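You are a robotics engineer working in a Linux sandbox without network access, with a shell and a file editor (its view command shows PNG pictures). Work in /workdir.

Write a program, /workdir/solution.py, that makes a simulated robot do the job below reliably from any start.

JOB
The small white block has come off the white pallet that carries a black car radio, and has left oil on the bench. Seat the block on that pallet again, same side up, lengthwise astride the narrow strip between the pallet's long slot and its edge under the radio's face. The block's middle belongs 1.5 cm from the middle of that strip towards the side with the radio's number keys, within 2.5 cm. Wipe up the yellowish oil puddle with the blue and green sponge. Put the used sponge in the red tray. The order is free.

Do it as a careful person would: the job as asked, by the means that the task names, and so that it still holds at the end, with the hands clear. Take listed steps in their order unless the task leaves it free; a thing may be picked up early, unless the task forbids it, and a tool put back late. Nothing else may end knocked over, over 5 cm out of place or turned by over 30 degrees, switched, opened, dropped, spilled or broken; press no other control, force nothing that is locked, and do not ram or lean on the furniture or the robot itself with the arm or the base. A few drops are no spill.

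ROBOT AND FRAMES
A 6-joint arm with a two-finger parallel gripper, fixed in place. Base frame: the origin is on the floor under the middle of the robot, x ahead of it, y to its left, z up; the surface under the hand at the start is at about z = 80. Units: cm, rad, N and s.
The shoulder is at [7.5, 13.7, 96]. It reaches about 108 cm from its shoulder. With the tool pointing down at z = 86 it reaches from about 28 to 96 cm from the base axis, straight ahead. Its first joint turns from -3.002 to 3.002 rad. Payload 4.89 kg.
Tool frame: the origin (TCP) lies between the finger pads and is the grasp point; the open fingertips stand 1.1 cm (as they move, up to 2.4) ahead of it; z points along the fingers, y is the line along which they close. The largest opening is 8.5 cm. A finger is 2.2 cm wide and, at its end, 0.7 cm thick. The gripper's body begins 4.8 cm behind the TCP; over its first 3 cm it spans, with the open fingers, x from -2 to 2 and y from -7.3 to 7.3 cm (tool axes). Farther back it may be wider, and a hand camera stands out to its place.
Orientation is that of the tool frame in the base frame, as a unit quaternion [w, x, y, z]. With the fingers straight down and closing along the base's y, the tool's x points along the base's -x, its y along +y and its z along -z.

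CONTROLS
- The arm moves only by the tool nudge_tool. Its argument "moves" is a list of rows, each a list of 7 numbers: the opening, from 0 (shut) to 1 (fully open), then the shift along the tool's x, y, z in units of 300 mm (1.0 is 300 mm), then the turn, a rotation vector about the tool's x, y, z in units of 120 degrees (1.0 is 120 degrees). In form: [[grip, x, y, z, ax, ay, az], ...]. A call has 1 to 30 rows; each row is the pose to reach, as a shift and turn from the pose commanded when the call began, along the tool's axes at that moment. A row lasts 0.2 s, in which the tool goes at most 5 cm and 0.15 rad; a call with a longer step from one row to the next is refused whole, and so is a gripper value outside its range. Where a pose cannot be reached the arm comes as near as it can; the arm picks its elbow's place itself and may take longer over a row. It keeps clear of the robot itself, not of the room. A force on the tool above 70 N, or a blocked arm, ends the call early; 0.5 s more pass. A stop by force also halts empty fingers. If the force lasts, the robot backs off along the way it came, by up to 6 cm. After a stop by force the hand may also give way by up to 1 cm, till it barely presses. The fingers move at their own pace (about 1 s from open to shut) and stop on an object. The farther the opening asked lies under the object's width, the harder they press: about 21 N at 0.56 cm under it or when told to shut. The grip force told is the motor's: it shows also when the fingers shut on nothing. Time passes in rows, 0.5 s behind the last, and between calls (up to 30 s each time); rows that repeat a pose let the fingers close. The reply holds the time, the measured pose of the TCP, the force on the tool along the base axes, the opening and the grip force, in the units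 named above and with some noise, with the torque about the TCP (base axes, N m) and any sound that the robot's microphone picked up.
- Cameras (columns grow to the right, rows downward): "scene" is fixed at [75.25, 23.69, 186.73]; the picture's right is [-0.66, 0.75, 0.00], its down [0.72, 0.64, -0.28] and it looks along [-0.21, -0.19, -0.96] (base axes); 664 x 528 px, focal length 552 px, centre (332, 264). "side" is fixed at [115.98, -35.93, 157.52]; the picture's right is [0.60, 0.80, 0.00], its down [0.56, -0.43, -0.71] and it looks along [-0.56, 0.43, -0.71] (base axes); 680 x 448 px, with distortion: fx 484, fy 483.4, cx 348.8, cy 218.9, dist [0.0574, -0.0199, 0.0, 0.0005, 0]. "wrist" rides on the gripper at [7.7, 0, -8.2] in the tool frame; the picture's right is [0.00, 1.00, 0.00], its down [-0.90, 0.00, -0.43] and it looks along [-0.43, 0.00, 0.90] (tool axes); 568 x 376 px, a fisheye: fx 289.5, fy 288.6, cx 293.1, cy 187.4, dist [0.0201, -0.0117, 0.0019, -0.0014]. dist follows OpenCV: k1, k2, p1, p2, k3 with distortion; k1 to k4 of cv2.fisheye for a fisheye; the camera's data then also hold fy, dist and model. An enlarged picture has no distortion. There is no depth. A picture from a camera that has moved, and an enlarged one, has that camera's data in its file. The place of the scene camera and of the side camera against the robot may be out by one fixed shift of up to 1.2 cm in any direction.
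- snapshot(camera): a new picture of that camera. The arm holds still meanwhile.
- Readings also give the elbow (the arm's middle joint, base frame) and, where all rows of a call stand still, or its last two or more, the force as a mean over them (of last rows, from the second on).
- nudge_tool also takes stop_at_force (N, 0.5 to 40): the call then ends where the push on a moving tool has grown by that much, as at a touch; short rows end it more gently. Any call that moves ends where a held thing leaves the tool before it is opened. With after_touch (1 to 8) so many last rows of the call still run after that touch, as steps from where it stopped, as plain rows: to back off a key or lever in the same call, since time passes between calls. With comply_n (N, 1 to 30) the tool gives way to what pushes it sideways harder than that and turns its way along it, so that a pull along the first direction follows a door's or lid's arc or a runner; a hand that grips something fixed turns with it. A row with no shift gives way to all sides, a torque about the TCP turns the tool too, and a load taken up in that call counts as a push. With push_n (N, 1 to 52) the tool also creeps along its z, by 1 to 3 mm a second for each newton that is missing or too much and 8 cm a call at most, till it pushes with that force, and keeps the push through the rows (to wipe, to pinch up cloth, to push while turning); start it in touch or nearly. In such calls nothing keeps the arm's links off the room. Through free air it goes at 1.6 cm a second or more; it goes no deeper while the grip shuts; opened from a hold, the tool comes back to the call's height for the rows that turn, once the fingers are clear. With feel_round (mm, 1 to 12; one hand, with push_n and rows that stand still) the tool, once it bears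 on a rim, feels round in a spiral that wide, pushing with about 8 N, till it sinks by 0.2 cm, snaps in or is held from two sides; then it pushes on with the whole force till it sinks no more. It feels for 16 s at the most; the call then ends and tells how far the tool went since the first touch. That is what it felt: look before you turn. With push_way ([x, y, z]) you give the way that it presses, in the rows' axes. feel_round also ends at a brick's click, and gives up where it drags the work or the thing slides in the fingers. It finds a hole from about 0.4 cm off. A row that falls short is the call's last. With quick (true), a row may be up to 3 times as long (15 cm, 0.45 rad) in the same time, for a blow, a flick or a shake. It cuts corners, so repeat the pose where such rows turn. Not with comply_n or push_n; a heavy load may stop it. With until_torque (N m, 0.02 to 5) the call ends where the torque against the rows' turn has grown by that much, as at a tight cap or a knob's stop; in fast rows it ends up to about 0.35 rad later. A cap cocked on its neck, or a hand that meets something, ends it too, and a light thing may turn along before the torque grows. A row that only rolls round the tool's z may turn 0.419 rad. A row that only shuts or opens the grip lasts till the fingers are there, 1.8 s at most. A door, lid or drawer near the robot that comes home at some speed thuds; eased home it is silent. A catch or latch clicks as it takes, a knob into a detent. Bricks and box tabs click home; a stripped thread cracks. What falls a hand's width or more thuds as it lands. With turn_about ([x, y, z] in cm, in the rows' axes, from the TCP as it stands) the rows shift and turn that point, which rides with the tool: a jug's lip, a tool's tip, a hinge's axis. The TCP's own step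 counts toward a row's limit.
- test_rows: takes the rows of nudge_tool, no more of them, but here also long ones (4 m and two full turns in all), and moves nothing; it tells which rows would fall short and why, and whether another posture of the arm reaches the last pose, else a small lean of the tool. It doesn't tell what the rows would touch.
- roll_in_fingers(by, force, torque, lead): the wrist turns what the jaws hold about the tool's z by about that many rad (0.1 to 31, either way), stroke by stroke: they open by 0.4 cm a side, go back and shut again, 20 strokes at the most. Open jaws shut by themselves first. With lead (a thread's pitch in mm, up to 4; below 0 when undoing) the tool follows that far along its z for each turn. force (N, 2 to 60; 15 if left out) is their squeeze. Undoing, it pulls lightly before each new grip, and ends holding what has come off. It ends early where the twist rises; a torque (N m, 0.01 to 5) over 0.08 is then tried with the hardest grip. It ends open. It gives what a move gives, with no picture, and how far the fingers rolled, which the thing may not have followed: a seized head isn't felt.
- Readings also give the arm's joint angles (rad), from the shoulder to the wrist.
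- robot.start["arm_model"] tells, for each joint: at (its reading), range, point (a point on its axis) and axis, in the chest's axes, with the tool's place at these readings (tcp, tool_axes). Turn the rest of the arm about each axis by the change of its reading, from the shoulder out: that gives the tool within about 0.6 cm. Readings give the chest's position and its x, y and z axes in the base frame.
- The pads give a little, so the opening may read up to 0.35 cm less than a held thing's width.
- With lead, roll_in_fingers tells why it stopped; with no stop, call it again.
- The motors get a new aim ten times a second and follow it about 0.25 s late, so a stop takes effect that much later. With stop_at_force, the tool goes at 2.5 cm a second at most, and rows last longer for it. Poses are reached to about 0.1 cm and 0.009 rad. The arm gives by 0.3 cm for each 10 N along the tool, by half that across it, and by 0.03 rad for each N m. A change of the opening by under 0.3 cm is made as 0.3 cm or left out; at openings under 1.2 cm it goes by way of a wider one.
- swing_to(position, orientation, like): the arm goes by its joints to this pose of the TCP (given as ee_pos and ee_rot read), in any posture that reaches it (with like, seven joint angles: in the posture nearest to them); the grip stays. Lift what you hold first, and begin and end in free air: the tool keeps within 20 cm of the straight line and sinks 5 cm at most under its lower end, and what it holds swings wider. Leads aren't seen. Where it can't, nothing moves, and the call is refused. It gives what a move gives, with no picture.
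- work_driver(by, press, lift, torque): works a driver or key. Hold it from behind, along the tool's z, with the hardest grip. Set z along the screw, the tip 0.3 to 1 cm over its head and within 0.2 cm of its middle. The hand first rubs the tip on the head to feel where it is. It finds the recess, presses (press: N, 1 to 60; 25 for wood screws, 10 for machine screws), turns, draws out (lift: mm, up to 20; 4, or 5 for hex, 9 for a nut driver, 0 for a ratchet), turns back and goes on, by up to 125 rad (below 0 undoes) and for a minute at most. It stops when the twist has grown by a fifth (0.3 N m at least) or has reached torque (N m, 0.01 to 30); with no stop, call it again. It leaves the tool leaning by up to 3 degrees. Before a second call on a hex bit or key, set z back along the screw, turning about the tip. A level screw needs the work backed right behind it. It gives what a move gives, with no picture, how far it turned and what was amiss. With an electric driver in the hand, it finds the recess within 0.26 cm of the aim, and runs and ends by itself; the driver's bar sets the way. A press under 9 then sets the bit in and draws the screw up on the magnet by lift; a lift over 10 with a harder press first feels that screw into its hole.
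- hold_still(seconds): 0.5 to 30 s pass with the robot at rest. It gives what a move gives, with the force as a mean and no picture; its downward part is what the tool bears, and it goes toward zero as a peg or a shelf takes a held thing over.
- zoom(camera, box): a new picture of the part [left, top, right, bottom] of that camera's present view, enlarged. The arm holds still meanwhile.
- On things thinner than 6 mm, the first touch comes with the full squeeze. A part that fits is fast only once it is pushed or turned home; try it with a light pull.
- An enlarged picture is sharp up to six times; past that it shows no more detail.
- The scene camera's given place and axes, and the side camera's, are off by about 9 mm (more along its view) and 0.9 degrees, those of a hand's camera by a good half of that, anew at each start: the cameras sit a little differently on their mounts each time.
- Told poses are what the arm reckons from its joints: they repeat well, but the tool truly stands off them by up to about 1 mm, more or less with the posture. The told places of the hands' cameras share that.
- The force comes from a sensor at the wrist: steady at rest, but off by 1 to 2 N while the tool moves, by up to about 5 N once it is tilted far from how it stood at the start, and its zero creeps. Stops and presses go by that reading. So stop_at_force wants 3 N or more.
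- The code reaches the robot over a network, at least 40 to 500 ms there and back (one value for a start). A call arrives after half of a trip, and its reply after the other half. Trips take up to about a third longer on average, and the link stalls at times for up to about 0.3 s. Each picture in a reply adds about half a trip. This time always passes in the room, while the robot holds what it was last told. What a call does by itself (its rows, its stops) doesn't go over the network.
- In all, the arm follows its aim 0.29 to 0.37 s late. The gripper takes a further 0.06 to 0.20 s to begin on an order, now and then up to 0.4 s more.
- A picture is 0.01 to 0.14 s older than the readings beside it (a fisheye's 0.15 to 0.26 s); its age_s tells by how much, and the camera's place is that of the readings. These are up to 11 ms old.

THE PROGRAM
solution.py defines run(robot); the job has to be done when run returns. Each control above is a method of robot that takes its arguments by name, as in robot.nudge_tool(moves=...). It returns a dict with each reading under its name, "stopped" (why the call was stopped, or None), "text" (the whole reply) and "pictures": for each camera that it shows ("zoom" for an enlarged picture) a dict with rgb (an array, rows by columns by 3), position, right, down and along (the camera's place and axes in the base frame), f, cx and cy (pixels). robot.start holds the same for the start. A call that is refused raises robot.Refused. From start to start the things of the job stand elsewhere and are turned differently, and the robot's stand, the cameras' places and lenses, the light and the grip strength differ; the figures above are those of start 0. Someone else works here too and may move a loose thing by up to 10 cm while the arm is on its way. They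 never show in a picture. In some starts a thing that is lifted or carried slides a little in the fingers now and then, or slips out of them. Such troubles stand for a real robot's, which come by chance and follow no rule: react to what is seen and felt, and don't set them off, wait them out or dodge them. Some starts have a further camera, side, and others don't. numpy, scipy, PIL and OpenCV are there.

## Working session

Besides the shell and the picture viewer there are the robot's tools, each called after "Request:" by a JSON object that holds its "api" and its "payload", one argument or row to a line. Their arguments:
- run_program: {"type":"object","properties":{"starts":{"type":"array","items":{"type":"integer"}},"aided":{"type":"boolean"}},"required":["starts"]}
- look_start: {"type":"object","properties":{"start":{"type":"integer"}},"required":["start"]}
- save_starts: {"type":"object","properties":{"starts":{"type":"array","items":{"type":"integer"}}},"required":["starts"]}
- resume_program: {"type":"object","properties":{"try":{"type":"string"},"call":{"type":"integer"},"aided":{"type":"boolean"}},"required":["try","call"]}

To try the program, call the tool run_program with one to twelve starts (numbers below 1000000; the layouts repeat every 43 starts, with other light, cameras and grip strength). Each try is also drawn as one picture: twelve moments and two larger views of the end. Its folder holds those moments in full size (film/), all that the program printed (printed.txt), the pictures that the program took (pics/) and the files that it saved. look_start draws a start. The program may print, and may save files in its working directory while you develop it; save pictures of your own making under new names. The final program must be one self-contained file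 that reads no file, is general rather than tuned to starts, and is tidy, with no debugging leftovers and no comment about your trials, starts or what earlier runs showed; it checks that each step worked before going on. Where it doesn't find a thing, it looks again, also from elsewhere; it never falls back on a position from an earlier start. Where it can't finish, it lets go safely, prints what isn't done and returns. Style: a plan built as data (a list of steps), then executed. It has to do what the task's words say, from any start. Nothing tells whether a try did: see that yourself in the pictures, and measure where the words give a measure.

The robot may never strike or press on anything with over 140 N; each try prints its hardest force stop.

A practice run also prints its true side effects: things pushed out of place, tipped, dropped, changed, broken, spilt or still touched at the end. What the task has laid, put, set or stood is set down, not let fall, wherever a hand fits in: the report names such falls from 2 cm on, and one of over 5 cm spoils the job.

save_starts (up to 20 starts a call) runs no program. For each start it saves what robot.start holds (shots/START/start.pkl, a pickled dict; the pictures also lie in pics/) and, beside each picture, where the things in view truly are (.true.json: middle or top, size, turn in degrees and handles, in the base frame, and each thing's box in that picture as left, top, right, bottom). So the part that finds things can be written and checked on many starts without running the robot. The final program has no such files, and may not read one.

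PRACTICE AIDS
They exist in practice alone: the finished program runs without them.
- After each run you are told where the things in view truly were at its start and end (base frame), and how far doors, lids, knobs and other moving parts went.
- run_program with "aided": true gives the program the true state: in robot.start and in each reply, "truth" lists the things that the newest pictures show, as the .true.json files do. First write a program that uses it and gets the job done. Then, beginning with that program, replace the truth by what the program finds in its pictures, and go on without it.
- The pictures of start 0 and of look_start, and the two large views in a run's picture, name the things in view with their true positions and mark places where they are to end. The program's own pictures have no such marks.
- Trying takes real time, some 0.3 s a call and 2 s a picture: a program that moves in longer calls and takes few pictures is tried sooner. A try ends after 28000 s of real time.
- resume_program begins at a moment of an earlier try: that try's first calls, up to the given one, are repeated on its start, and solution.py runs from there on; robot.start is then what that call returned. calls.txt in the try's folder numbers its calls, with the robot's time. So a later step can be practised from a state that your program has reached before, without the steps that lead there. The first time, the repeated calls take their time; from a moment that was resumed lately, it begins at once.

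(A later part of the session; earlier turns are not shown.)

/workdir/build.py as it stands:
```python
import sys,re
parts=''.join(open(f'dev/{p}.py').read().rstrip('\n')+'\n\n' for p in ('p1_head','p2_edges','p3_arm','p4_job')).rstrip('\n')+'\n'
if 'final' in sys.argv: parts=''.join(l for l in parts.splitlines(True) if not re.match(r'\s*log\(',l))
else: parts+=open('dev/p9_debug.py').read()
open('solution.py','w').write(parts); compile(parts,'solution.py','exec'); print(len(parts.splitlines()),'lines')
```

Request:
{"api": "run_program", "payload": {
  "starts": [172,173,175,177,179,181,183,185,187,189],
  "aided": false
}}

```text
start 172: the program ran to its end; ended at 169 s after 104 calls; force stops 0; side effects: none; picture: runs/020_start172/film.png
truly, at the start (base frame, cm): small white edge block middle [84.9, 0.9, 80.9], turned 63.0 degrees; pallet front edge top [90.7, 16.8, 80.0], turned -45.0 degrees; sponge middle [40.2, 12.0, 81.6]; reject tray middle [73.2, -20.3, 82.7], turned 4.0 degrees; scan button middle [46.9, 28.8, 82.6], slid to -0.0 (shut 0.0, open 0.2); yellow code scanner middle [47.7, 27.9, 81.3], turned -45.0 degrees; label printer plug middle [37.0, 46.2, 86.2], turned -45.0 degrees; printer lid middle [17.6, 40.3, 88.2], turned to -0.0 degrees (shut 0.0, open 110.0); blue print button middle [14.4, 32.8, 87.7], slid to -0.0 (shut 0.0, open 0.2); label printer cord middle [30.5, 44.2, 80.8]; label printer middle [15.3, 37.9, 83.9], turned -45.0 degrees
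truly, at the end (base frame, cm): small white edge block middle [90.9, 16.7, 80.9], turned -45.0 degrees; pallet front edge top [90.7, 16.8, 80.0], turned -45.0 degrees; sponge middle [73.1, -20.4, 82.0]; reject tray middle [73.2, -20.3, 82.7], turned 4.0 degrees; screwdriver bit middle [91.9, -18.7, 83.1], turned to -0.0 degrees (shut 0.0, open 360.0); screwdriver chuck middle [93.7, -20.5, 83.1], slid to -0.0 (shut 0.0, open 0.3); radio number one key middle [99.3, 15.7, 92.1], slid to -0.0 (shut 0.0, open 0.1); radio eject key middle [100.6, 14.9, 93.6], slid to -0.0 (shut 0.0, open 0.1); steel screw dish middle [96.9, -11.3, 80.9], turned -45.0 degrees; radio upper right soft key middle [97.6, 16.8, 90.2], slid to -0.0 (shut 0.0, open 0.1); radio number four key middle [99.2, 15.6, 90.8], slid to -0.0 (shut 0.0, open 0.1); radio number two key middle [100.5, 14.7, 92.1], slid to -0.0 (shut 0.0, open 0.1); radio upper left soft key middle [88.9, 25.5, 90.2], slid to -0.0 (shut 0.0, open 0.1); radio power key middle [87.0, 28.5, 93.6], slid to -0.0 (shut 0.0, open 0.1); radio am key middle [87.4, 27.6, 92.0], slid to -0.0 (shut 0.0, open 0.1); radio number five key middle [100.3, 14.6, 90.8], slid to -0.0 (shut 0.0, open 0.1)
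truly, parts that move: scan button slides from 0 (shut) to 2 (open) mm: -0 at the start, -0 to -0 on the way, -0 at the end; printer lid turns from 0 (shut) to 110 (open) degrees: -0 at the start, -0 to -0 on the way, -0 at the end; blue print button slides from 0 (shut) to 2 (open) mm: -0 at the start, -0 to -0 on the way, -0 at the end; radio power key slides from 0 (shut) to 1 (open) mm: -0 at the start, -0 to -0 on the way, -0 at the end; radio am key slides from 0 (shut) to 1 (open) mm: -0 at the start, -0 to -0 on the way, -0 at the end; radio upper left soft key slides from 0 (shut) to 1 (open) mm: -0 at the start, -0 to -0 on the way, -0 at the end; radio eject key slides from 0 (shut) to 1 (open) mm: -0 at the start, -0 to -0 on the way, -0 at the end; radio number one key slides from 0 (shut) to 1 (open) mm: -0 at the start, -0 to -0 on the way, -0 at the end
done: the pallet is found and measured
done: the block is seated on the pallet
done: the oil is wiped up
done: the sponge is laid in the red tray
done: the block is in its seat at the end
done: the hand is clear of the work

start 173: the program ran to its end; ended at 241 s after 143 calls; force stops 0; side effects: none; picture: runs/020_start173/film.png
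truly, at the start (base frame, cm): small white edge block middle [95.4, 1.5, 80.9], turned 24.0 degrees; pallet front edge top [97.8, 16.8, 80.0], turned -45.0 degrees; sponge middle [45.3, 14.3, 81.6]; reject tray middle [86.6, -28.4, 82.7], turned -174.0 degrees; scan button middle [54.0, 28.8, 82.6], slid to -0.0 (shut 0.0, open 0.2); yellow code scanner middle [54.8, 27.9, 81.3], turned -45.0 degrees; label printer plug middle [44.1, 46.2, 86.2], turned -45.0 degrees; label printer cord middle [37.6, 44.2, 80.8]; printer lid middle [24.7, 40.3, 88.2], turned to -0.0 degrees (shut 0.0, open 110.0); blue print button middle [21.5, 32.8, 87.7], slid to -0.0 (shut 0.0, open 0.2); radio power key middle [94.0, 28.5, 93.6], slid to -0.0 (shut 0.0, open 0.1); radio fm key middle [93.2, 29.1, 92.0], slid to -0.0 (shut 0.0, open 0.1); radio aux key middle [93.1, 29.0, 90.4], slid to -0.0 (shut 0.0, open 0.1); radio am key middle [94.5, 27.6, 92.0], slid to -0.0 (shut 0.0, open 0.1)
truly, at the end (base frame, cm): small white edge block middle [98.0, 16.7, 80.9], turned -45.0 degrees; pallet front edge top [97.8, 16.8, 80.0], turned -45.0 degrees; sponge middle [86.6, -28.3, 82.0]; reject tray middle [86.6, -28.4, 82.7], turned -174.0 degrees; screwdriver bit middle [99.0, -18.8, 83.1], turned to -0.0 degrees (shut 0.0, open 360.0); screwdriver chuck middle [100.8, -20.6, 83.1], slid to -0.0 (shut 0.0, open 0.3); radio number one key middle [106.4, 15.7, 92.1], slid to -0.0 (shut 0.0, open 0.1); radio eject key middle [107.7, 14.9, 93.6], slid to -0.0 (shut 0.0, open 0.1); steel screw dish middle [103.9, -11.3, 80.9], turned -45.0 degrees; radio upper right soft key middle [104.7, 16.8, 90.2], slid to -0.0 (shut 0.0, open 0.1); radio number four key middle [106.3, 15.5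, 90.8], slid to -0.0 (shut 0.0, open 0.1); radio number two key middle [107.5, 14.7, 92.1], slid to -0.0 (shut 0.0, open 0.1); radio upper left soft key middle [96.0, 25.5, 90.2], slid to -0.0 (shut 0.0, open 0.1); radio power key middle [94.0, 28.5, 93.6], slid to -0.0 (shut 0.0, open 0.1); radio number five key middle [107.4, 14.6, 90.8], slid to -0.0 (shut 0.0, open 0.1); radio number seven key middle [106.1, 15.4, 89.5], slid to -0.0 (shut 0.0, open 0.1)
truly, parts that move: scan button slides from 0 (shut) to 2 (open) mm: -0 at the start, -0 to -0 on the way, -0 at the end; printer lid turns from 0 (shut) to 110 (open) degrees: -0 at the start, -0 to -0 on the way, -0 at the end; blue print button slides from 0 (shut) to 2 (open) mm: -0 at the start, -0 to -0 on the way, -0 at the end; radio power key slides from 0 (shut) to 1 (open) mm: -0 at the start, -0 to -0 on the way, -0 at the end; radio fm key slides from 0 (shut) to 1 (open) mm: -0 at the start, -0 to -0 on the way, -0 at the end; radio aux key slides from 0 (shut) to 1 (open) mm: -0 at the start, -0 to -0 on the way, -0 at the end; radio am key slides from 0 (shut) to 1 (open) mm: -0 at the start, -0 to -0 on the way, -0 at the end; radio upper left soft key slides from 0 (shut) to 1 (open) mm: -0 at the start, -0 to -0 on the way, -0 at the end
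setback: the thing slipped out of the fingers
setback: the block is no longer where it was
done: the pallet is found and measured
done: the block is seated on the pallet
done: the oil is wiped up
done: the sponge is laid in the red tray
done: the block is in its seat at the end
done: the hand is clear of the work

start 175: the program ran to its end; ended at 207 s after 123 calls; force stops 0; side effects: none; picture: runs/020_start175/film.png
truly, at the start (base frame, cm): small white edge block middle [76.2, -1.1, 80.9], turned 57.0 degrees; pallet front edge top [94.3, 20.3, 80.0], turned -45.0 degrees; sponge middle [72.3, 11.0, 81.6]; reject tray middle [95.0, -38.1, 82.7], turned -36.0 degrees
truly, at the end (base frame, cm): small white edge block middle [94.5, 20.2, 80.9], turned -45.0 degrees; pallet front edge top [94.3, 20.3, 80.0], turned -45.0 degrees; sponge middle [95.0, -38.1, 82.0]; reject tray middle [94.8, -38.0, 82.7], turned -36.0 degrees; screwdriver bit middle [95.4, -15.2, 83.1], turned to -0.0 degrees (shut 0.0, open 360.0); screwdriver chuck middle [97.2, -17.0, 83.1], slid to -0.0 (shut 0.0, open 0.3); steel screw dish middle [100.4, -7.8, 80.9], turned -45.0 degrees; radio number one key middle [102.8, 19.2, 92.1], slid to -0.0 (shut 0.0, open 0.1); radio eject key middle [104.2, 18.4, 93.6], slid to -0.0 (shut 0.0, open 0.1); radio upper right soft key middle [101.1, 20.3, 90.2], slid to -0.0 (shut 0.0, open 0.1); radio number four key middle [102.7, 19.1, 90.8], slid to -0.0 (shut 0.0, open 0.1); radio number two key middle [104.0, 18.2, 92.1], slid to -0.0 (shut 0.0, open 0.1); radio upper left soft key middle [92.4, 29.0, 90.2], slid to -0.0 (shut 0.0, open 0.1); radio power key middle [90.5, 32.0, 93.6], slid to -0.0 (shut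 0.0, open 0.1); radio am key middle [91.0, 31.1, 92.0], slid to -0.0 (shut 0.0, open 0.1); radio number five key middle [103.9, 18.1, 90.8], slid to -0.0 (shut 0.0, open 0.1)
truly, parts that move: radio power key slides from 0 (shut) to 1 (open) mm: -0 at the start, -0 to -0 on the way, -0 at the end; radio am key slides from 0 (shut) to 1 (open) mm: -0 at the start, -0 to -0 on the way, -0 at the end; radio upper left soft key slides from 0 (shut) to 1 (open) mm: -0 at the start, -0 to -0 on the way, -0 at the end; radio number one key slides from 0 (shut) to 1 (open) mm: -0 at the start, -0 to -0 on the way, -0 at the end; radio fm key slides from 0 (shut) to 1 (open) mm: -0 at the start, -0 to -0 on the way, -0 at the end; radio disc key slides from 0 (shut) to 1 (open) mm: -0 at the start, -0 to -0 on the way, -0 at the end; radio eject key slides from 0 (shut) to 1 (open) mm: -0 at the start, -0 to -0 on the way, -0 at the end; radio upper right soft key slides from 0 (shut) to 1 (open) mm: -0 at the start, -0 to -0 on the way, -0 at the end
setback: the block is no longer where it was
done: the pallet is found and measured
done: the block is seated on the pallet
done: the oil is wiped up
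done: the sponge is laid in the red tray
done: the block is in its seat at the end
done: the hand is clear of the work

start 177: the program ran to its end; ended at 203 s after 121 calls; force stops 0; side effects: none; picture: runs/020_start177/film.png
truly, at the start (base frame, cm): small white edge block middle [51.4, -59.0, 80.9], turned -103.0 degrees; pallet front edge top [71.0, -52.3, 80.0], turned -90.0 degrees; sponge middle [29.1, -27.2, 81.6]; reject tray middle [25.3, -77.7, 82.7], turned 39.0 degrees; scan button middle [48.5, -12.8, 82.6], slid to -0.0 (shut 0.0, open 0.2); yellow code scanner middle [48.5, -14.0, 81.3], turned -90.0 degrees
truly, at the end (base frame, cm): small white edge block middle [71.1, -52.4, 80.9], turned -90.0 degrees; pallet front edge top [71.0, -52.3, 80.0], turned -90.0 degrees; sponge middle [25.1, -77.4, 82.0]; reject tray middle [25.3, -77.7, 82.7], turned 39.0 degrees; screwdriver bit middle [46.7, -78.2, 83.1], turned to -0.0 degrees (shut 0.0, open 360.0); screwdriver chuck middle [46.7, -80.8, 83.1], slid to -0.0 (shut 0.0, open 0.3); radio eject key middle [76.7, -60.7, 93.6], slid to -0.0 (shut 0.0, open 0.1); steel screw dish middle [55.5, -76.5, 80.9], turned -90.0 degrees; radio upper right soft key middle [75.9, -57.2, 90.2], slid to -0.0 (shut 0.0, open 0.1); radio upper left soft key middle [75.9, -44.9, 90.2], slid to -0.0 (shut 0.0, open 0.1); radio power key middle [76.7, -41.4, 93.6], slid to -0.0 (shut 0.0, open 0.1); radio am key middle [76.3, -42.3, 92.0], slid to -0.0 (shut 0.0, open 0.1); radio lower right soft key middle [75.6, -57.2, 88.1], slid to -0.0 (shut 0.0, open 0.1); radio disc key middle [76.1, -42.3, 90.4], slid to -0.0 (shut 0.0, open 0.1); radio lower left soft key middle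 [75.6, -44.9, 88.1], slid to -0.0 (shut 0.0, open 0.1); radio fm key middle [76.5, -40.4, 92.0], slid to -0.0 (shut 0.0, open 0.1)
truly, parts that move: scan button slides from 0 (shut) to 2 (open) mm: -0 at the start, -0 to -0 on the way, -0 at the end; radio eject key slides from 0 (shut) to 1 (open) mm: -0 at the start, -0 to -0 on the way, -0 at the end; radio power key slides from 0 (shut) to 1 (open) mm: -0 at the start, -0 to -0 on the way, -0 at the end; radio upper right soft key slides from 0 (shut) to 1 (open) mm: -0 at the start, -0 to -0 on the way, -0 at the end; radio am key slides from 0 (shut) to 1 (open) mm: -0 at the start, -0 to -0 on the way, -0 at the end; radio upper left soft key slides from 0 (shut) to 1 (open) mm: -0 at the start, -0 to -0 on the way, -0 at the end; radio disc key slides from 0 (shut) to 1 (open) mm: -0 at the start, -0 to -0 on the way, -0 at the end; radio fm key slides from 0 (shut) to 1 (open) mm: -0 at the start, -0 to -0 on the way, -0 at the end
setback: the block is no longer where it was
done: the pallet is found and measured
done: the block is seated on the pallet
done: the oil is wiped up
done: the sponge is laid in the red tray
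done: the block is in its seat at the end
done: the hand is clear of the work

start 179: the program ran to its end; ended at 185 s after 104 calls; force stops 0; side effects: none; picture: runs/020_start179/film.png
truly, at the start (base frame, cm): small white edge block middle [55.1, 54.0, 80.9], turned 177.0 degrees; pallet front edge top [52.3, 71.0, 80.0], turned 0.0 degrees; sponge middle [43.8, 57.1, 81.6]; reject tray middle [64.8, 34.3, 82.7], turned 153.0 degrees; radio power key middle [41.4, 76.7, 93.6], slid to -0.0 (shut 0.0, open 0.1); radio fm key middle [40.4, 76.5, 92.0], slid to -0.0 (shut 0.0, open 0.1); radio am key middle [42.3, 76.3, 92.0], slid to -0.0 (shut 0.0, open 0.1); scan button middle [12.8, 48.5, 82.6], slid to -0.0 (shut 0.0, open 0.2); radio aux key middle [40.4, 76.3, 90.4], slid to -0.0 (shut 0.0, open 0.1); yellow code scanner middle [14.0, 48.5, 81.3], turned 0.0 degrees; radio disc key middle [42.3, 76.1, 90.4], slid to -0.0 (shut 0.0, open 0.1); radio mute key middle [40.4, 76.1, 88.8], slid to -0.0 (shut 0.0, open 0.1); radio upper left soft key middle [44.9, 75.9, 90.2], slid to -0.0 (shut 0.0, open 0.1); radio test key middle [42.3, 75.9, 88.8], slid to -0.0 (shut 0.0, open 0.1); radio lower left soft key middle [44.9, 75.6, 88.1], slid to -0.0 (shut 0.0, open 0.1); radio volume knob middle [41.2, 74.9, 85.5], turned to 0.0 degrees (shut 0.0, open 270.0)
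truly, at the end (base frame, cm): small white edge block middle [52.4, 71.1, 80.9], turned 0.0 degrees; pallet front edge top [52.3, 71.0, 80.0], turned 0.0 degrees; sponge middle [64.8, 34.5, 82.0]; reject tray middle [64.8, 34.3, 82.7], turned 153.0 degrees; screwdriver bit middle [78.2, 46.7, 83.1], turned to -0.0 degrees (shut 0.0, open 360.0); screwdriver chuck middle [80.8, 46.7, 83.1], slid to -0.0 (shut 0.0, open 0.3); radio number one key middle [59.2, 76.3, 92.1], slid to -0.0 (shut 0.0, open 0.1); radio eject key middle [60.7, 76.7, 93.6], slid to -0.0 (shut 0.0, open 0.1); steel screw dish middle [76.5, 55.5, 80.9], turned 0.0 degrees; radio upper right soft key middle [57.2, 75.9, 90.2], slid to -0.0 (shut 0.0, open 0.1); radio number four key middle [59.2, 76.1, 90.8], slid to -0.0 (shut 0.0, open 0.1); radio number two key middle [60.7, 76.4, 92.1], slid to -0.0 (shut 0.0, open 0.1); radio upper left soft key middle [44.9, 75.9, 90.2], slid to -0.0 (shut 0.0, open 0.1); radio number five key middle [60.7, 76.3, 90.8], slid to -0.0 (shut 0.0, open 0.1); radio number seven key middle [59.2, 75.9, 89.5], slid to -0.0 (shut 0.0, open 0.1); radio number three key middle [62.2, 76.6, 92.1], slid to -0.0 (shut 0.0, open 0.1)
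truly, parts that move: radio power key slides from 0 (shut) to 1 (open) mm: -0 at the start, -0 to -0 on the way, -0 at the end; radio fm key slides from 0 (shut) to 1 (open) mm: -0 at the start, -0 to -0 on the way, -0 at the end; radio am key slides from 0 (shut) to 1 (open) mm: -0 at the start, -0 to -0 on the way, -0 at the end; scan button slides from 0 (shut) to 2 (open) mm: -0 at the start, -0 to -0 on the way, -0 at the end; radio aux key slides from 0 (shut) to 1 (open) mm: -0 at the start, -0 to -0 on the way, -0 at the end; radio disc key slides from 0 (shut) to 1 (open) mm: -0 at the start, -0 to -0 on the way, -0 at the end; radio mute key slides from 0 (shut) to 1 (open) mm: -0 at the start, -0 to -0 on the way, -0 at the end; radio upper left soft key slides from 0 (shut) to 1 (open) mm: -0 at the start, -0 to -0 on the way, -0 at the end
done: the pallet is found and measured
done: the block is seated on the pallet
done: the oil is wiped up
done: the sponge is laid in the red tray
done: the block is in its seat at the end
done: the hand is clear of the work

start 181: the program ran to its end; ended at 206 s after 103 calls; force stops 0; side effects: none; picture: runs/020_start181/film.png
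truly, at the start (base frame, cm): small white edge block middle [86.7, 1.0, 80.9], turned -127.0 degrees; pallet front edge top [94.3, 13.3, 80.0], turned -45.0 degrees; sponge middle [69.3, 9.6, 81.6]; reject tray middle [75.0, -25.5, 82.7], turned -118.0 degrees
truly, at the end (base frame, cm): small white edge block middle [94.4, 13.3, 80.9], turned -46.0 degrees; pallet front edge top [94.3, 13.3, 80.0], turned -45.0 degrees; sponge middle [74.8, -25.5, 82.0]; reject tray middle [75.0, -25.5, 82.7], turned -118.0 degrees; screwdriver bit middle [95.4, -22.3, 83.1], turned to -0.0 degrees (shut 0.0, open 360.0); screwdriver chuck middle [97.2, -24.1, 83.1], slid to -0.0 (shut 0.0, open 0.3); radio number one key middle [102.8, 12.2, 92.1], slid to -0.0 (shut 0.0, open 0.1); radio eject key middle [104.2, 11.4, 93.6], slid to -0.0 (shut 0.0, open 0.1); radio upper right soft key middle [101.1, 13.3, 90.2], slid to -0.0 (shut 0.0, open 0.1); steel screw dish middle [100.4, -14.8, 80.9], turned -45.0 degrees; radio number four key middle [102.7, 12.0, 90.8], slid to -0.0 (shut 0.0, open 0.1); radio number two key middle [104.0, 11.2, 92.1], slid to -0.0 (shut 0.0, open 0.1); radio upper left soft key middle [92.4, 22.0, 90.2], slid to -0.0 (shut 0.0, open 0.1); radio power key middle [90.5, 25.0, 93.6], slid to -0.0 (shut 0.0, open 0.1); radio am key middle [91.0, 24.1, 92.0], slid to -0.0 (shut 0.0, open 0.1); radio number five key middle [103.9, 11.1, 90.8], slid to -0.0 (shut 0.0, open 0.1)
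truly, parts that move: radio eject key slides from 0 (shut) to 1 (open) mm: -0 at the start, -0 to -0 on the way, -0 at the end; radio number one key slides from 0 (shut) to 1 (open) mm: -0 at the start, -0 to -0 on the way, -0 at the end; radio upper right soft key slides from 0 (shut) to 1 (open) mm: -0 at the start, -0 to -0 on the way, -0 at the end; radio number two key slides from 0 (shut) to 1 (open) mm: -0 at the start, -0 to -0 on the way, -0 at the end; radio number four key slides from 0 (shut) to 1 (open) mm: -0 at the start, -0 to -0 on the way, -0 at the end; radio power key slides from 0 (shut) to 1 (open) mm: -0 at the start, -0 to -0 on the way, -0 at the end; radio upper left soft key slides from 0 (shut) to 1 (open) mm: -0 at the start, -0 to -0 on the way, -0 at the end; radio am key slides from 0 (shut) to 1 (open) mm: -0 at the start, -0 to -0 on the way, -0 at the end
done: the pallet is found and measured
done: the block is seated on the pallet
done: the oil is wiped up
done: the sponge is laid in the red tray
done: the block is in its seat at the end
done: the hand is clear of the work

start 183: the program ran to its end; ended at 193 s after 103 calls; force stops 0; side effects: none; picture: runs/020_start183/film.png
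truly, at the start (base frame, cm): small white edge block middle [81.9, 6.1, 80.9], turned 68.0 degrees; pallet front edge top [87.2, 20.3, 80.0], turned -45.0 degrees; sponge middle [47.0, 15.9, 81.6]; reject tray middle [75.9, -20.5, 82.7], turned 59.0 degrees
truly, at the end (base frame, cm): small white edge block middle [87.3, 20.3, 80.9], turned -46.0 degrees; pallet front edge top [87.2, 20.3, 80.0], turned -45.0 degrees; sponge middle [76.0, -20.6, 82.0]; reject tray middle [75.9, -20.5, 82.7], turned 59.0 degrees; screwdriver bit middle [88.4, -15.2, 83.1], turned to -0.0 degrees (shut 0.0, open 360.0); screwdriver chuck middle [90.2, -17.0, 83.1], slid to -0.0 (shut 0.0, open 0.3); pan head screw middle [93.0, -5.5, 80.7], turned 106.0 degrees; pan head screw middle [92.8, -7.2, 80.7], turned -160.0 degrees; radio number one key middle [95.8, 19.2, 92.1], slid to -0.0 (shut 0.0, open 0.1); radio eject key middle [97.1, 18.4, 93.6], slid to -0.0 (shut 0.0, open 0.1); radio upper right soft key middle [94.1, 20.4, 90.2], slid to -0.0 (shut 0.0, open 0.1); steel screw dish middle [93.3, -7.7, 80.9], turned -45.0 degrees; radio number four key middle [95.6, 19.1, 90.8], slid to -0.0 (shut 0.0, open 0.1); radio upper left soft key middle [85.4, 29.1, 90.2], slid to -0.0 (shut 0.0, open 0.1); radio number two key middle [96.9, 18.3, 92.1], slid to -0.0 (shut 0.0, open 0.1); radio power key middle [83.4, 32.1, 93.6], slid to -0.0 (shut 0.0, open 0.1)
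truly, parts that move: radio eject key slides from 0 (shut) to 1 (open) mm: -0 at the start, -0 to -0 on the way, -0 at the end; radio number one key slides from 0 (shut) to 1 (open) mm: -0 at the start, -0 to -0 on the way, -0 at the end; radio power key slides from 0 (shut) to 1 (open) mm: -0 at the start, -0 to -0 on the way, -0 at the end; radio am key slides from 0 (shut) to 1 (open) mm: -0 at the start, -0 to -0 on the way, -0 at the end; radio upper right soft key slides from 0 (shut) to 1 (open) mm: -0 at the start, -0 to -0 on the way, -0 at the end; radio number two key slides from 0 (shut) to 1 (open) mm: -0 at the start, -0 to -0 on the way, -0 at the end; radio upper left soft key slides from 0 (shut) to 1 (open) mm: -0 at the start, -0 to -0 on the way, -0 at the end; radio number four key slides from 0 (shut) to 1 (open) mm: -0 at the start, -0 to -0 on the way, -0 at the end
done: the pallet is found and measured
done: the block is seated on the pallet
done: the oil is wiped up
done: the sponge is laid in the red tray
done: the block is in its seat at the end
done: the hand is clear of the work

start 185: the program ran to its end; ended at 285 s after 182 calls; force stops 0; side effects: none; picture: runs/020_start185/film.png
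truly, at the start (base frame, cm): small white edge block middle [81.8, 2.5, 80.9], turned 19.0 degrees; pallet front edge top [90.7, 23.8, 80.0], turned -45.0 degrees; sponge middle [44.1, 20.6, 81.6]; reject tray middle [80.8, -24.1, 82.7], turned -97.0 degrees; scan button middle [46.9, 35.9, 82.6], slid to -0.0 (shut 0.0, open 0.2); yellow code scanner middle [47.7, 35.0, 81.3], turned -45.0 degrees; radio power key middle [87.0, 35.6, 93.6], slid to -0.0 (shut 0.0, open 0.1); radio fm key middle [86.2, 36.2, 92.0], slid to -0.0 (shut 0.0, open 0.1); radio am key middle [87.4, 34.6, 92.0], slid to -0.0 (shut 0.0, open 0.1); radio aux key middle [86.0, 36.0, 90.4], slid to -0.0 (shut 0.0, open 0.1); radio disc key middle [87.3, 34.5, 90.4], slid to -0.0 (shut 0.0, open 0.1); radio mute key middle [85.9, 35.9, 88.8], slid to -0.0 (shut 0.0, open 0.1); radio test key middle [87.1, 34.3, 88.8], slid to -0.0 (shut 0.0, open 0.1); radio upper left soft key middle [88.9, 32.6, 90.2], slid to -0.0 (shut 0.0, open 0.1); radio volume knob middle [85.7, 34.5, 85.5], turned to 0.0 degrees (shut 0.0, open 270.0); radio lower left soft key middle [88.7, 32.4, 88.1], slid to -0.0 (shut 0.0, open 0.1)
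truly, at the end (base frame, cm): small white edge block middle [91.0, 23.7, 80.9], turned -45.0 degrees; pallet front edge top [90.7, 23.8, 80.0], turned -45.0 degrees; sponge middle [80.8, -24.1, 82.0]; reject tray middle [80.8, -24.1, 82.7], turned -97.0 degrees; screwdriver bit middle [91.9, -11.7, 83.1], turned to -0.0 degrees (shut 0.0, open 360.0); screwdriver chuck middle [93.7, -13.5, 83.1], slid to -0.0 (shut 0.0, open 0.3); steel screw dish middle [96.9, -4.2, 80.9], turned -45.0 degrees; radio number one key middle [99.3, 22.7, 92.1], slid to -0.0 (shut 0.0, open 0.1); radio eject key middle [100.6, 21.9, 93.6], slid to -0.0 (shut 0.0, open 0.1); radio upper right soft key middle [97.6, 23.9, 90.2], slid to -0.0 (shut 0.0, open 0.1); radio number four key middle [99.2, 22.6, 90.8], slid to -0.0 (shut 0.0, open 0.1); radio number two key middle [100.5, 21.8, 92.1], slid to -0.0 (shut 0.0, open 0.1); radio upper left soft key middle [88.9, 32.6, 90.2], slid to -0.0 (shut 0.0, open 0.1); radio number five key middle [100.3, 21.6, 90.8], slid to -0.0 (shut 0.0, open 0.1); radio number seven key middle [99.1, 22.5, 89.5], slid to -0.0 (shut 0.0, open 0.1); radio number three key middle [101.6, 20.8, 92.1], slid to -0.0 (shut 0.0, open 0.1)
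truly, parts that move: scan button slides from 0 (shut) to 2 (open) mm: -0 at the start, -0 to -0 on the way, -0 at the end; radio power key slides from 0 (shut) to 1 (open) mm: -0 at the start, -0 to -0 on the way, -0 at the end; radio fm key slides from 0 (shut) to 1 (open) mm: -0 at the start, -0 to -0 on the way, -0 at the end; radio am key slides from 0 (shut) to 1 (open) mm: -0 at the start, -0 to -0 on the way, -0 at the end; radio aux key slides from 0 (shut) to 1 (open) mm: -0 at the start, -0 to -0 on the way, -0 at the end; radio disc key slides from 0 (shut) to 1 (open) mm: -0 at the start, -0 to -0 on the way, -0 at the end; radio mute key slides from 0 (shut) to 1 (open) mm: -0 at the start, -0 to -0 on the way, -0 at the end; radio test key slides from 0 (shut) to 1 (open) mm: -0 at the start, -0 to -0 on the way, -0 at the end
setback: the block is no longer where it was
setback: the thing slipped out of the fingers
setback: the thing slipped out of the fingers
done: the pallet is found and measured
done: the block is seated on the pallet
done: the oil is wiped up
done: the sponge is laid in the red tray
done: the block is in its seat at the end
done: the hand is clear of the work

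start 187: the program ran to its end; ended at 165 s after 103 calls; force stops 0; side effects: none; picture: runs/020_start187/film.png
truly, at the start (base frame, cm): small white edge block middle [61.1, 56.4, 80.9], turned -156.0 degrees; pallet front edge top [57.3, 71.0, 80.0], turned 0.0 degrees; sponge middle [34.9, 40.0, 81.6]; reject tray middle [76.5, 28.6, 82.7], turned 14.0 degrees
truly, at the end (base frame, cm): small white edge block middle [57.5, 71.1, 80.9], turned 0.0 degrees; pallet front edge top [57.3, 71.0, 80.0], turned 0.0 degrees; sponge middle [76.5, 28.6, 82.0]; reject tray middle [76.5, 28.6, 82.7], turned 14.0 degrees; screwdriver bit middle [83.2, 46.7, 83.1], turned to -0.0 degrees (shut 0.0, open 360.0); screwdriver chuck middle [85.8, 46.7, 83.1], slid to -0.0 (shut 0.0, open 0.3); radio number one key middle [64.2, 76.3, 92.1], slid to -0.0 (shut 0.0, open 0.1); radio eject key middle [65.7, 76.7, 93.6], slid to -0.0 (shut 0.0, open 0.1); steel screw dish middle [81.5, 55.5, 80.9], turned 0.0 degrees; radio upper right soft key middle [62.2, 75.9, 90.2], slid to -0.0 (shut 0.0, open 0.1); radio number four key middle [64.2, 76.1, 90.8], slid to -0.0 (shut 0.0, open 0.1); radio number two key middle [65.7, 76.4, 92.1], slid to -0.0 (shut 0.0, open 0.1); radio upper left soft key middle [49.9, 75.9, 90.2], slid to -0.0 (shut 0.0, open 0.1); radio power key middle [46.4, 76.7, 93.6], slid to -0.0 (shut 0.0, open 0.1); radio am key middle [47.3, 76.3, 92.0], slid to -0.0 (shut 0.0, open 0.1); radio number five key middle [65.7, 76.3, 90.8], slid to -0.0 (shut 0.0, open 0.1)
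truly, parts that move: radio power key slides from 0 (shut) to 1 (open) mm: -0 at the start, -0 to -0 on the way, -0 at the end; radio am key slides from 0 (shut) to 1 (open) mm: -0 at the start, -0 to -0 on the way, -0 at the end; radio fm key slides from 0 (shut) to 1 (open) mm: -0 at the start, -0 to -0 on the way, -0 at the end; radio upper left soft key slides from 0 (shut) to 1 (open) mm: -0 at the start, -0 to -0 on the way, -0 at the end; radio disc key slides from 0 (shut) to 1 (open) mm: -0 at the start, -0 to -0 on the way, -0 at the end; radio aux key slides from 0 (shut) to 1 (open) mm: -0 at the start, -0 to -0 on the way, -0 at the end; radio test key slides from 0 (shut) to 1 (open) mm: -0 at the start, -0 to -0 on the way, -0 at the end; radio lower left soft key slides from 0 (shut) to 1 (open) mm: -0 at the start, -0 to -0 on the way, -0 at the end
done: the pallet is found and measured
done: the block is seated on the pallet
done: the oil is wiped up
done: the sponge is laid in the red tray
done: the block is in its seat at the end
done: the hand is clear of the work

start 189: the program ran to its end; ended at 201 s after 102 calls; force stops 0; side effects: none; picture: runs/020_start189/film.png
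truly, at the start (base frame, cm): small white edge block middle [55.1, -60.8, 80.9], turned -167.0 degrees; pallet front edge top [71.0, -57.3, 80.0], turned -90.0 degrees; sponge middle [35.6, -33.9, 81.6]; reject tray middle [31.5, -85.7, 82.7], turned -27.0 degrees
truly, at the end (base frame, cm): small white edge block middle [71.1, -57.5, 80.9], turned -90.0 degrees; pallet front edge top [71.0, -57.3, 80.0], turned -90.0 degrees; sponge middle [31.4, -85.6, 82.0]; reject tray middle [31.5, -85.7, 82.7], turned -27.0 degrees; screwdriver bit middle [46.7, -83.3, 83.1], turned to -0.0 degrees (shut 0.0, open 360.0); screwdriver chuck middle [46.7, -85.8, 83.1], slid to -0.0 (shut 0.0, open 0.3); radio number one key middle [76.3, -64.2, 92.1], slid to -0.0 (shut 0.0, open 0.1); radio eject key middle [76.6, -65.7, 93.6], slid to -0.0 (shut 0.0, open 0.1); steel screw dish middle [55.5, -81.5, 80.9], turned -90.0 degrees; radio upper right soft key middle [75.9, -62.2, 90.2], slid to -0.0 (shut 0.0, open 0.1); radio number four key middle [76.1, -64.2, 90.8], slid to -0.0 (shut 0.0, open 0.1); radio number two key middle [76.4, -65.7, 92.1], slid to -0.0 (shut 0.0, open 0.1); radio upper left soft key middle [75.9, -49.9, 90.2], slid to -0.0 (shut 0.0, open 0.1); radio number seven key middle [75.9, -64.2, 89.5], slid to -0.0 (shut 0.0, open 0.1); radio power key middle [76.6, -46.4, 93.6], slid to -0.0 (shut 0.0, open 0.1); radio number three key middle [76.6, -67.2, 92.1], slid to -0.0 (shut 0.0, open 0.1)
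truly, parts that move: radio power key slides from 0 (shut) to 1 (open) mm: -0 at the start, -0 to -0 on the way, -0 at the end; radio am key slides from 0 (shut) to 1 (open) mm: -0 at the start, -0 to -0 on the way, -0 at the end; radio upper left soft key slides from 0 (shut) to 1 (open) mm: -0 at the start, -0 to -0 on the way, -0 at the end; radio fm key slides from 0 (shut) to 1 (open) mm: -0 at the start, -0 to -0 on the way, -0 at the end; radio disc key slides from 0 (shut) to 1 (open) mm: -0 at the start, -0 to -0 on the way, -0 at the end; radio aux key slides from 0 (shut) to 1 (open) mm: -0 at the start, -0 to -0 on the way, -0 at the end; radio lower left soft key slides from 0 (shut) to 1 (open) mm: -0 at the start, -0 to -0 on the way, -0 at the end; radio test key slides from 0 (shut) to 1 (open) mm: -0 at the start, -0 to -0 on the way, -0 at the end
done: the pallet is found and measured
done: the block is seated on the pallet
done: the oil is wiped up
done: the sponge is laid in the red tray
done: the block is in its seat at the end
done: the hand is clear of the work
```

```bash
cd /workdir && python3 digest.py 20; ls runs/020_start175/film
```

```text
172: pal 0.96 err 0.56 2look 0.9 0.9 0.91 hov 0.92 hold 0.86/0.1 edge 0.19 down 0.31 seat -0.02/0.002 -0.03/0.002 | oil 0.0/1.0 sp 0.92 tray 0.92 -0.69 dn 0.63 look 60. in 49.4/0.0 | risky cpu 20
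173: pal 0.92 err 0.82 2look 0.89 0.89 0.93 0.9 0.93 hov 0.95 0.07 0.94 hold 0.87/0.24 edge 0.21 down 0.19 seat -0.07/0.002 -0.05/0.003 | oil 0.0/1.0 sp 0.91 tray 0.92 -0.69 dn 0.51 look 61. in 50.4/0.0 | risky cpu 25
175: pal 0.94 err 0.68 2look 0.83 0.93 0.89 0.9 hov 0.09 0.92 hold 0.88/0.12 edge 0.17 down 0.18 seat -0.02/0.004 -0.0/0.005 | oil 0.0/1.0 sp 0.93 tray 0.94 -0.03 dn -0.75 look 61. in 45.6/0.0 | risky cpu 23
177: pal 0.9 err 0.74 2look 0.91 0.89 0.9 0.9 hov 0.11 0.94 hold 0.89/0.2 edge 0.18 down 0.26 seat -0.03/0.002 -0.04/0.002 | oil 0.0/1.0 sp 0.92 tray 0.91 -0.7 dn 0.57 look 60. in 50.0/0.0 | risky cpu 23
179: pal 0.92 err 0.7 2look 0.88 0.91 0.89 hov 0.95 hold 0.93/0.63 edge 0.1 down 0.05 seat 0.01/0.003 -0.02/0.003 | oil 0.0/1.0 sp 0.91 tray 0.91 -0.69 dn 0.5 look 61. in 50.5/0.0 | risky cpu 19
181: pal 0.9 err 0.58 2look 0.9 0.91 0.88 hov 0.94 hold 0.88/0.23 edge 0.26 down 0.24 seat -0.01/0.008 -0.0/0.009 | oil 0.0/1.0 sp 0.91 tray 0.9 -0.68 dn 0.59 look 60. in 50.5/0.0 | risky cpu 19
183: pal 0.94 err 0.73 2look 0.88 0.91 0.88 hov 0.93 hold 0.87/0.14 edge 0.29 down 0.55 seat -0.06/0.008 -0.04/0.007 | oil 0.0/1.0 sp 0.89 tray 0.92 -0.68 dn 0.48 look 62. in 50.7/0.0 | risky cpu 21
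185: pal 0.91 err 0.87 2look 0.84 0.71 0.86 0.88 0.86 0.81 0.84 hov 0.21 0.96 0.96 0.93 hold 0.88/0.22 edge 0.15 down 0.17 seat -0.07/0.003 -0.07/0.003 | oil 0.0/1.0 sp 0.93 tray 0.91 -0.67 dn 0.55 look 61. in 49.7/0.0 | risky cpu 33
187: pal 0.95 err 0.67 2look 0.87 0.9 0.88 hov 0.92 hold 0.84/0.31 edge 0.1 down 0.34 seat -0.06/0.003 -0.06/0.003 | oil 0.0/1.0 sp 0.91 tray 0.92 -0.67 dn 0.52 look 61. in 49.5/0.0 | risky cpu 20
189: pal 0.97 err 0.55 2look 0.93 0.88 0.89 hov 0.92 hold 0.87/0.34 edge 0.29 down 0.24 seat 0.02/0.01 0.02/0.01 | oil 0.0/1.0 sp 0.93 tray 0.9 -0.7 dn 0.47 look 64. in 49.9/0.0 | risky cpu 20
00_0s.png
01_12s.png
02_36s.png
03_50s.png
04_70s.png
05_84s.png
06_103s.png
07_119s.png
08_145s.png
09_163s.png
10_194s.png
11_207s.png
```

View /workdir/runs/020_start175/film.png

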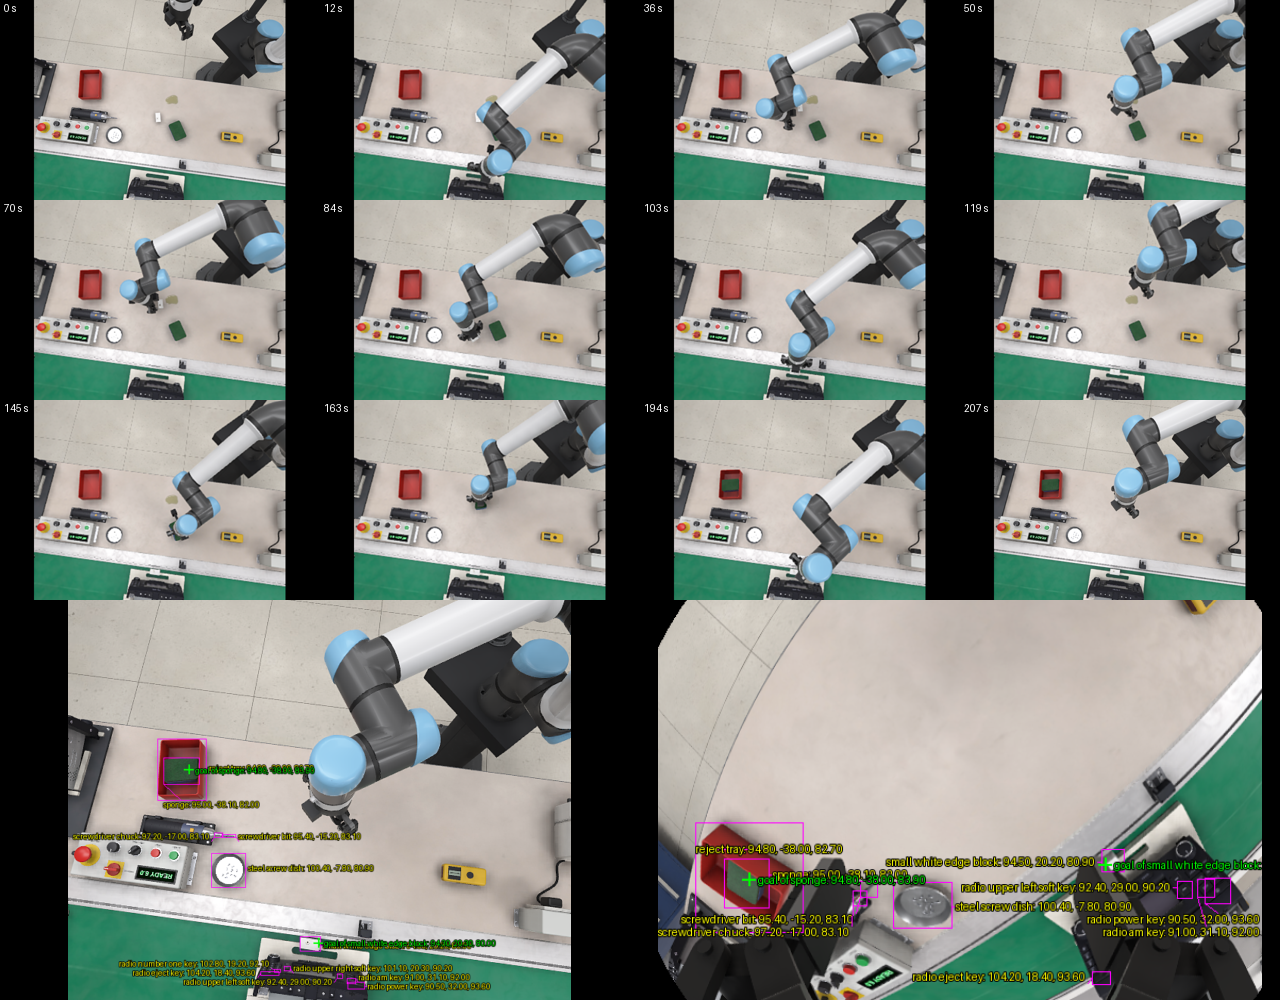

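```bash
cd /workdir && python3 build.py final && awk 'length>120{print FNR": "length}' solution.py; grep -n -E '^\s*log\(|trace|describe|open\(' solution.py; md5sum solution.py; cp solution.py tmp/final_v1.py
```

```text
1535 lines
8757418b22a3a57ac4d0a4b3a6be78ae  solution.py
```

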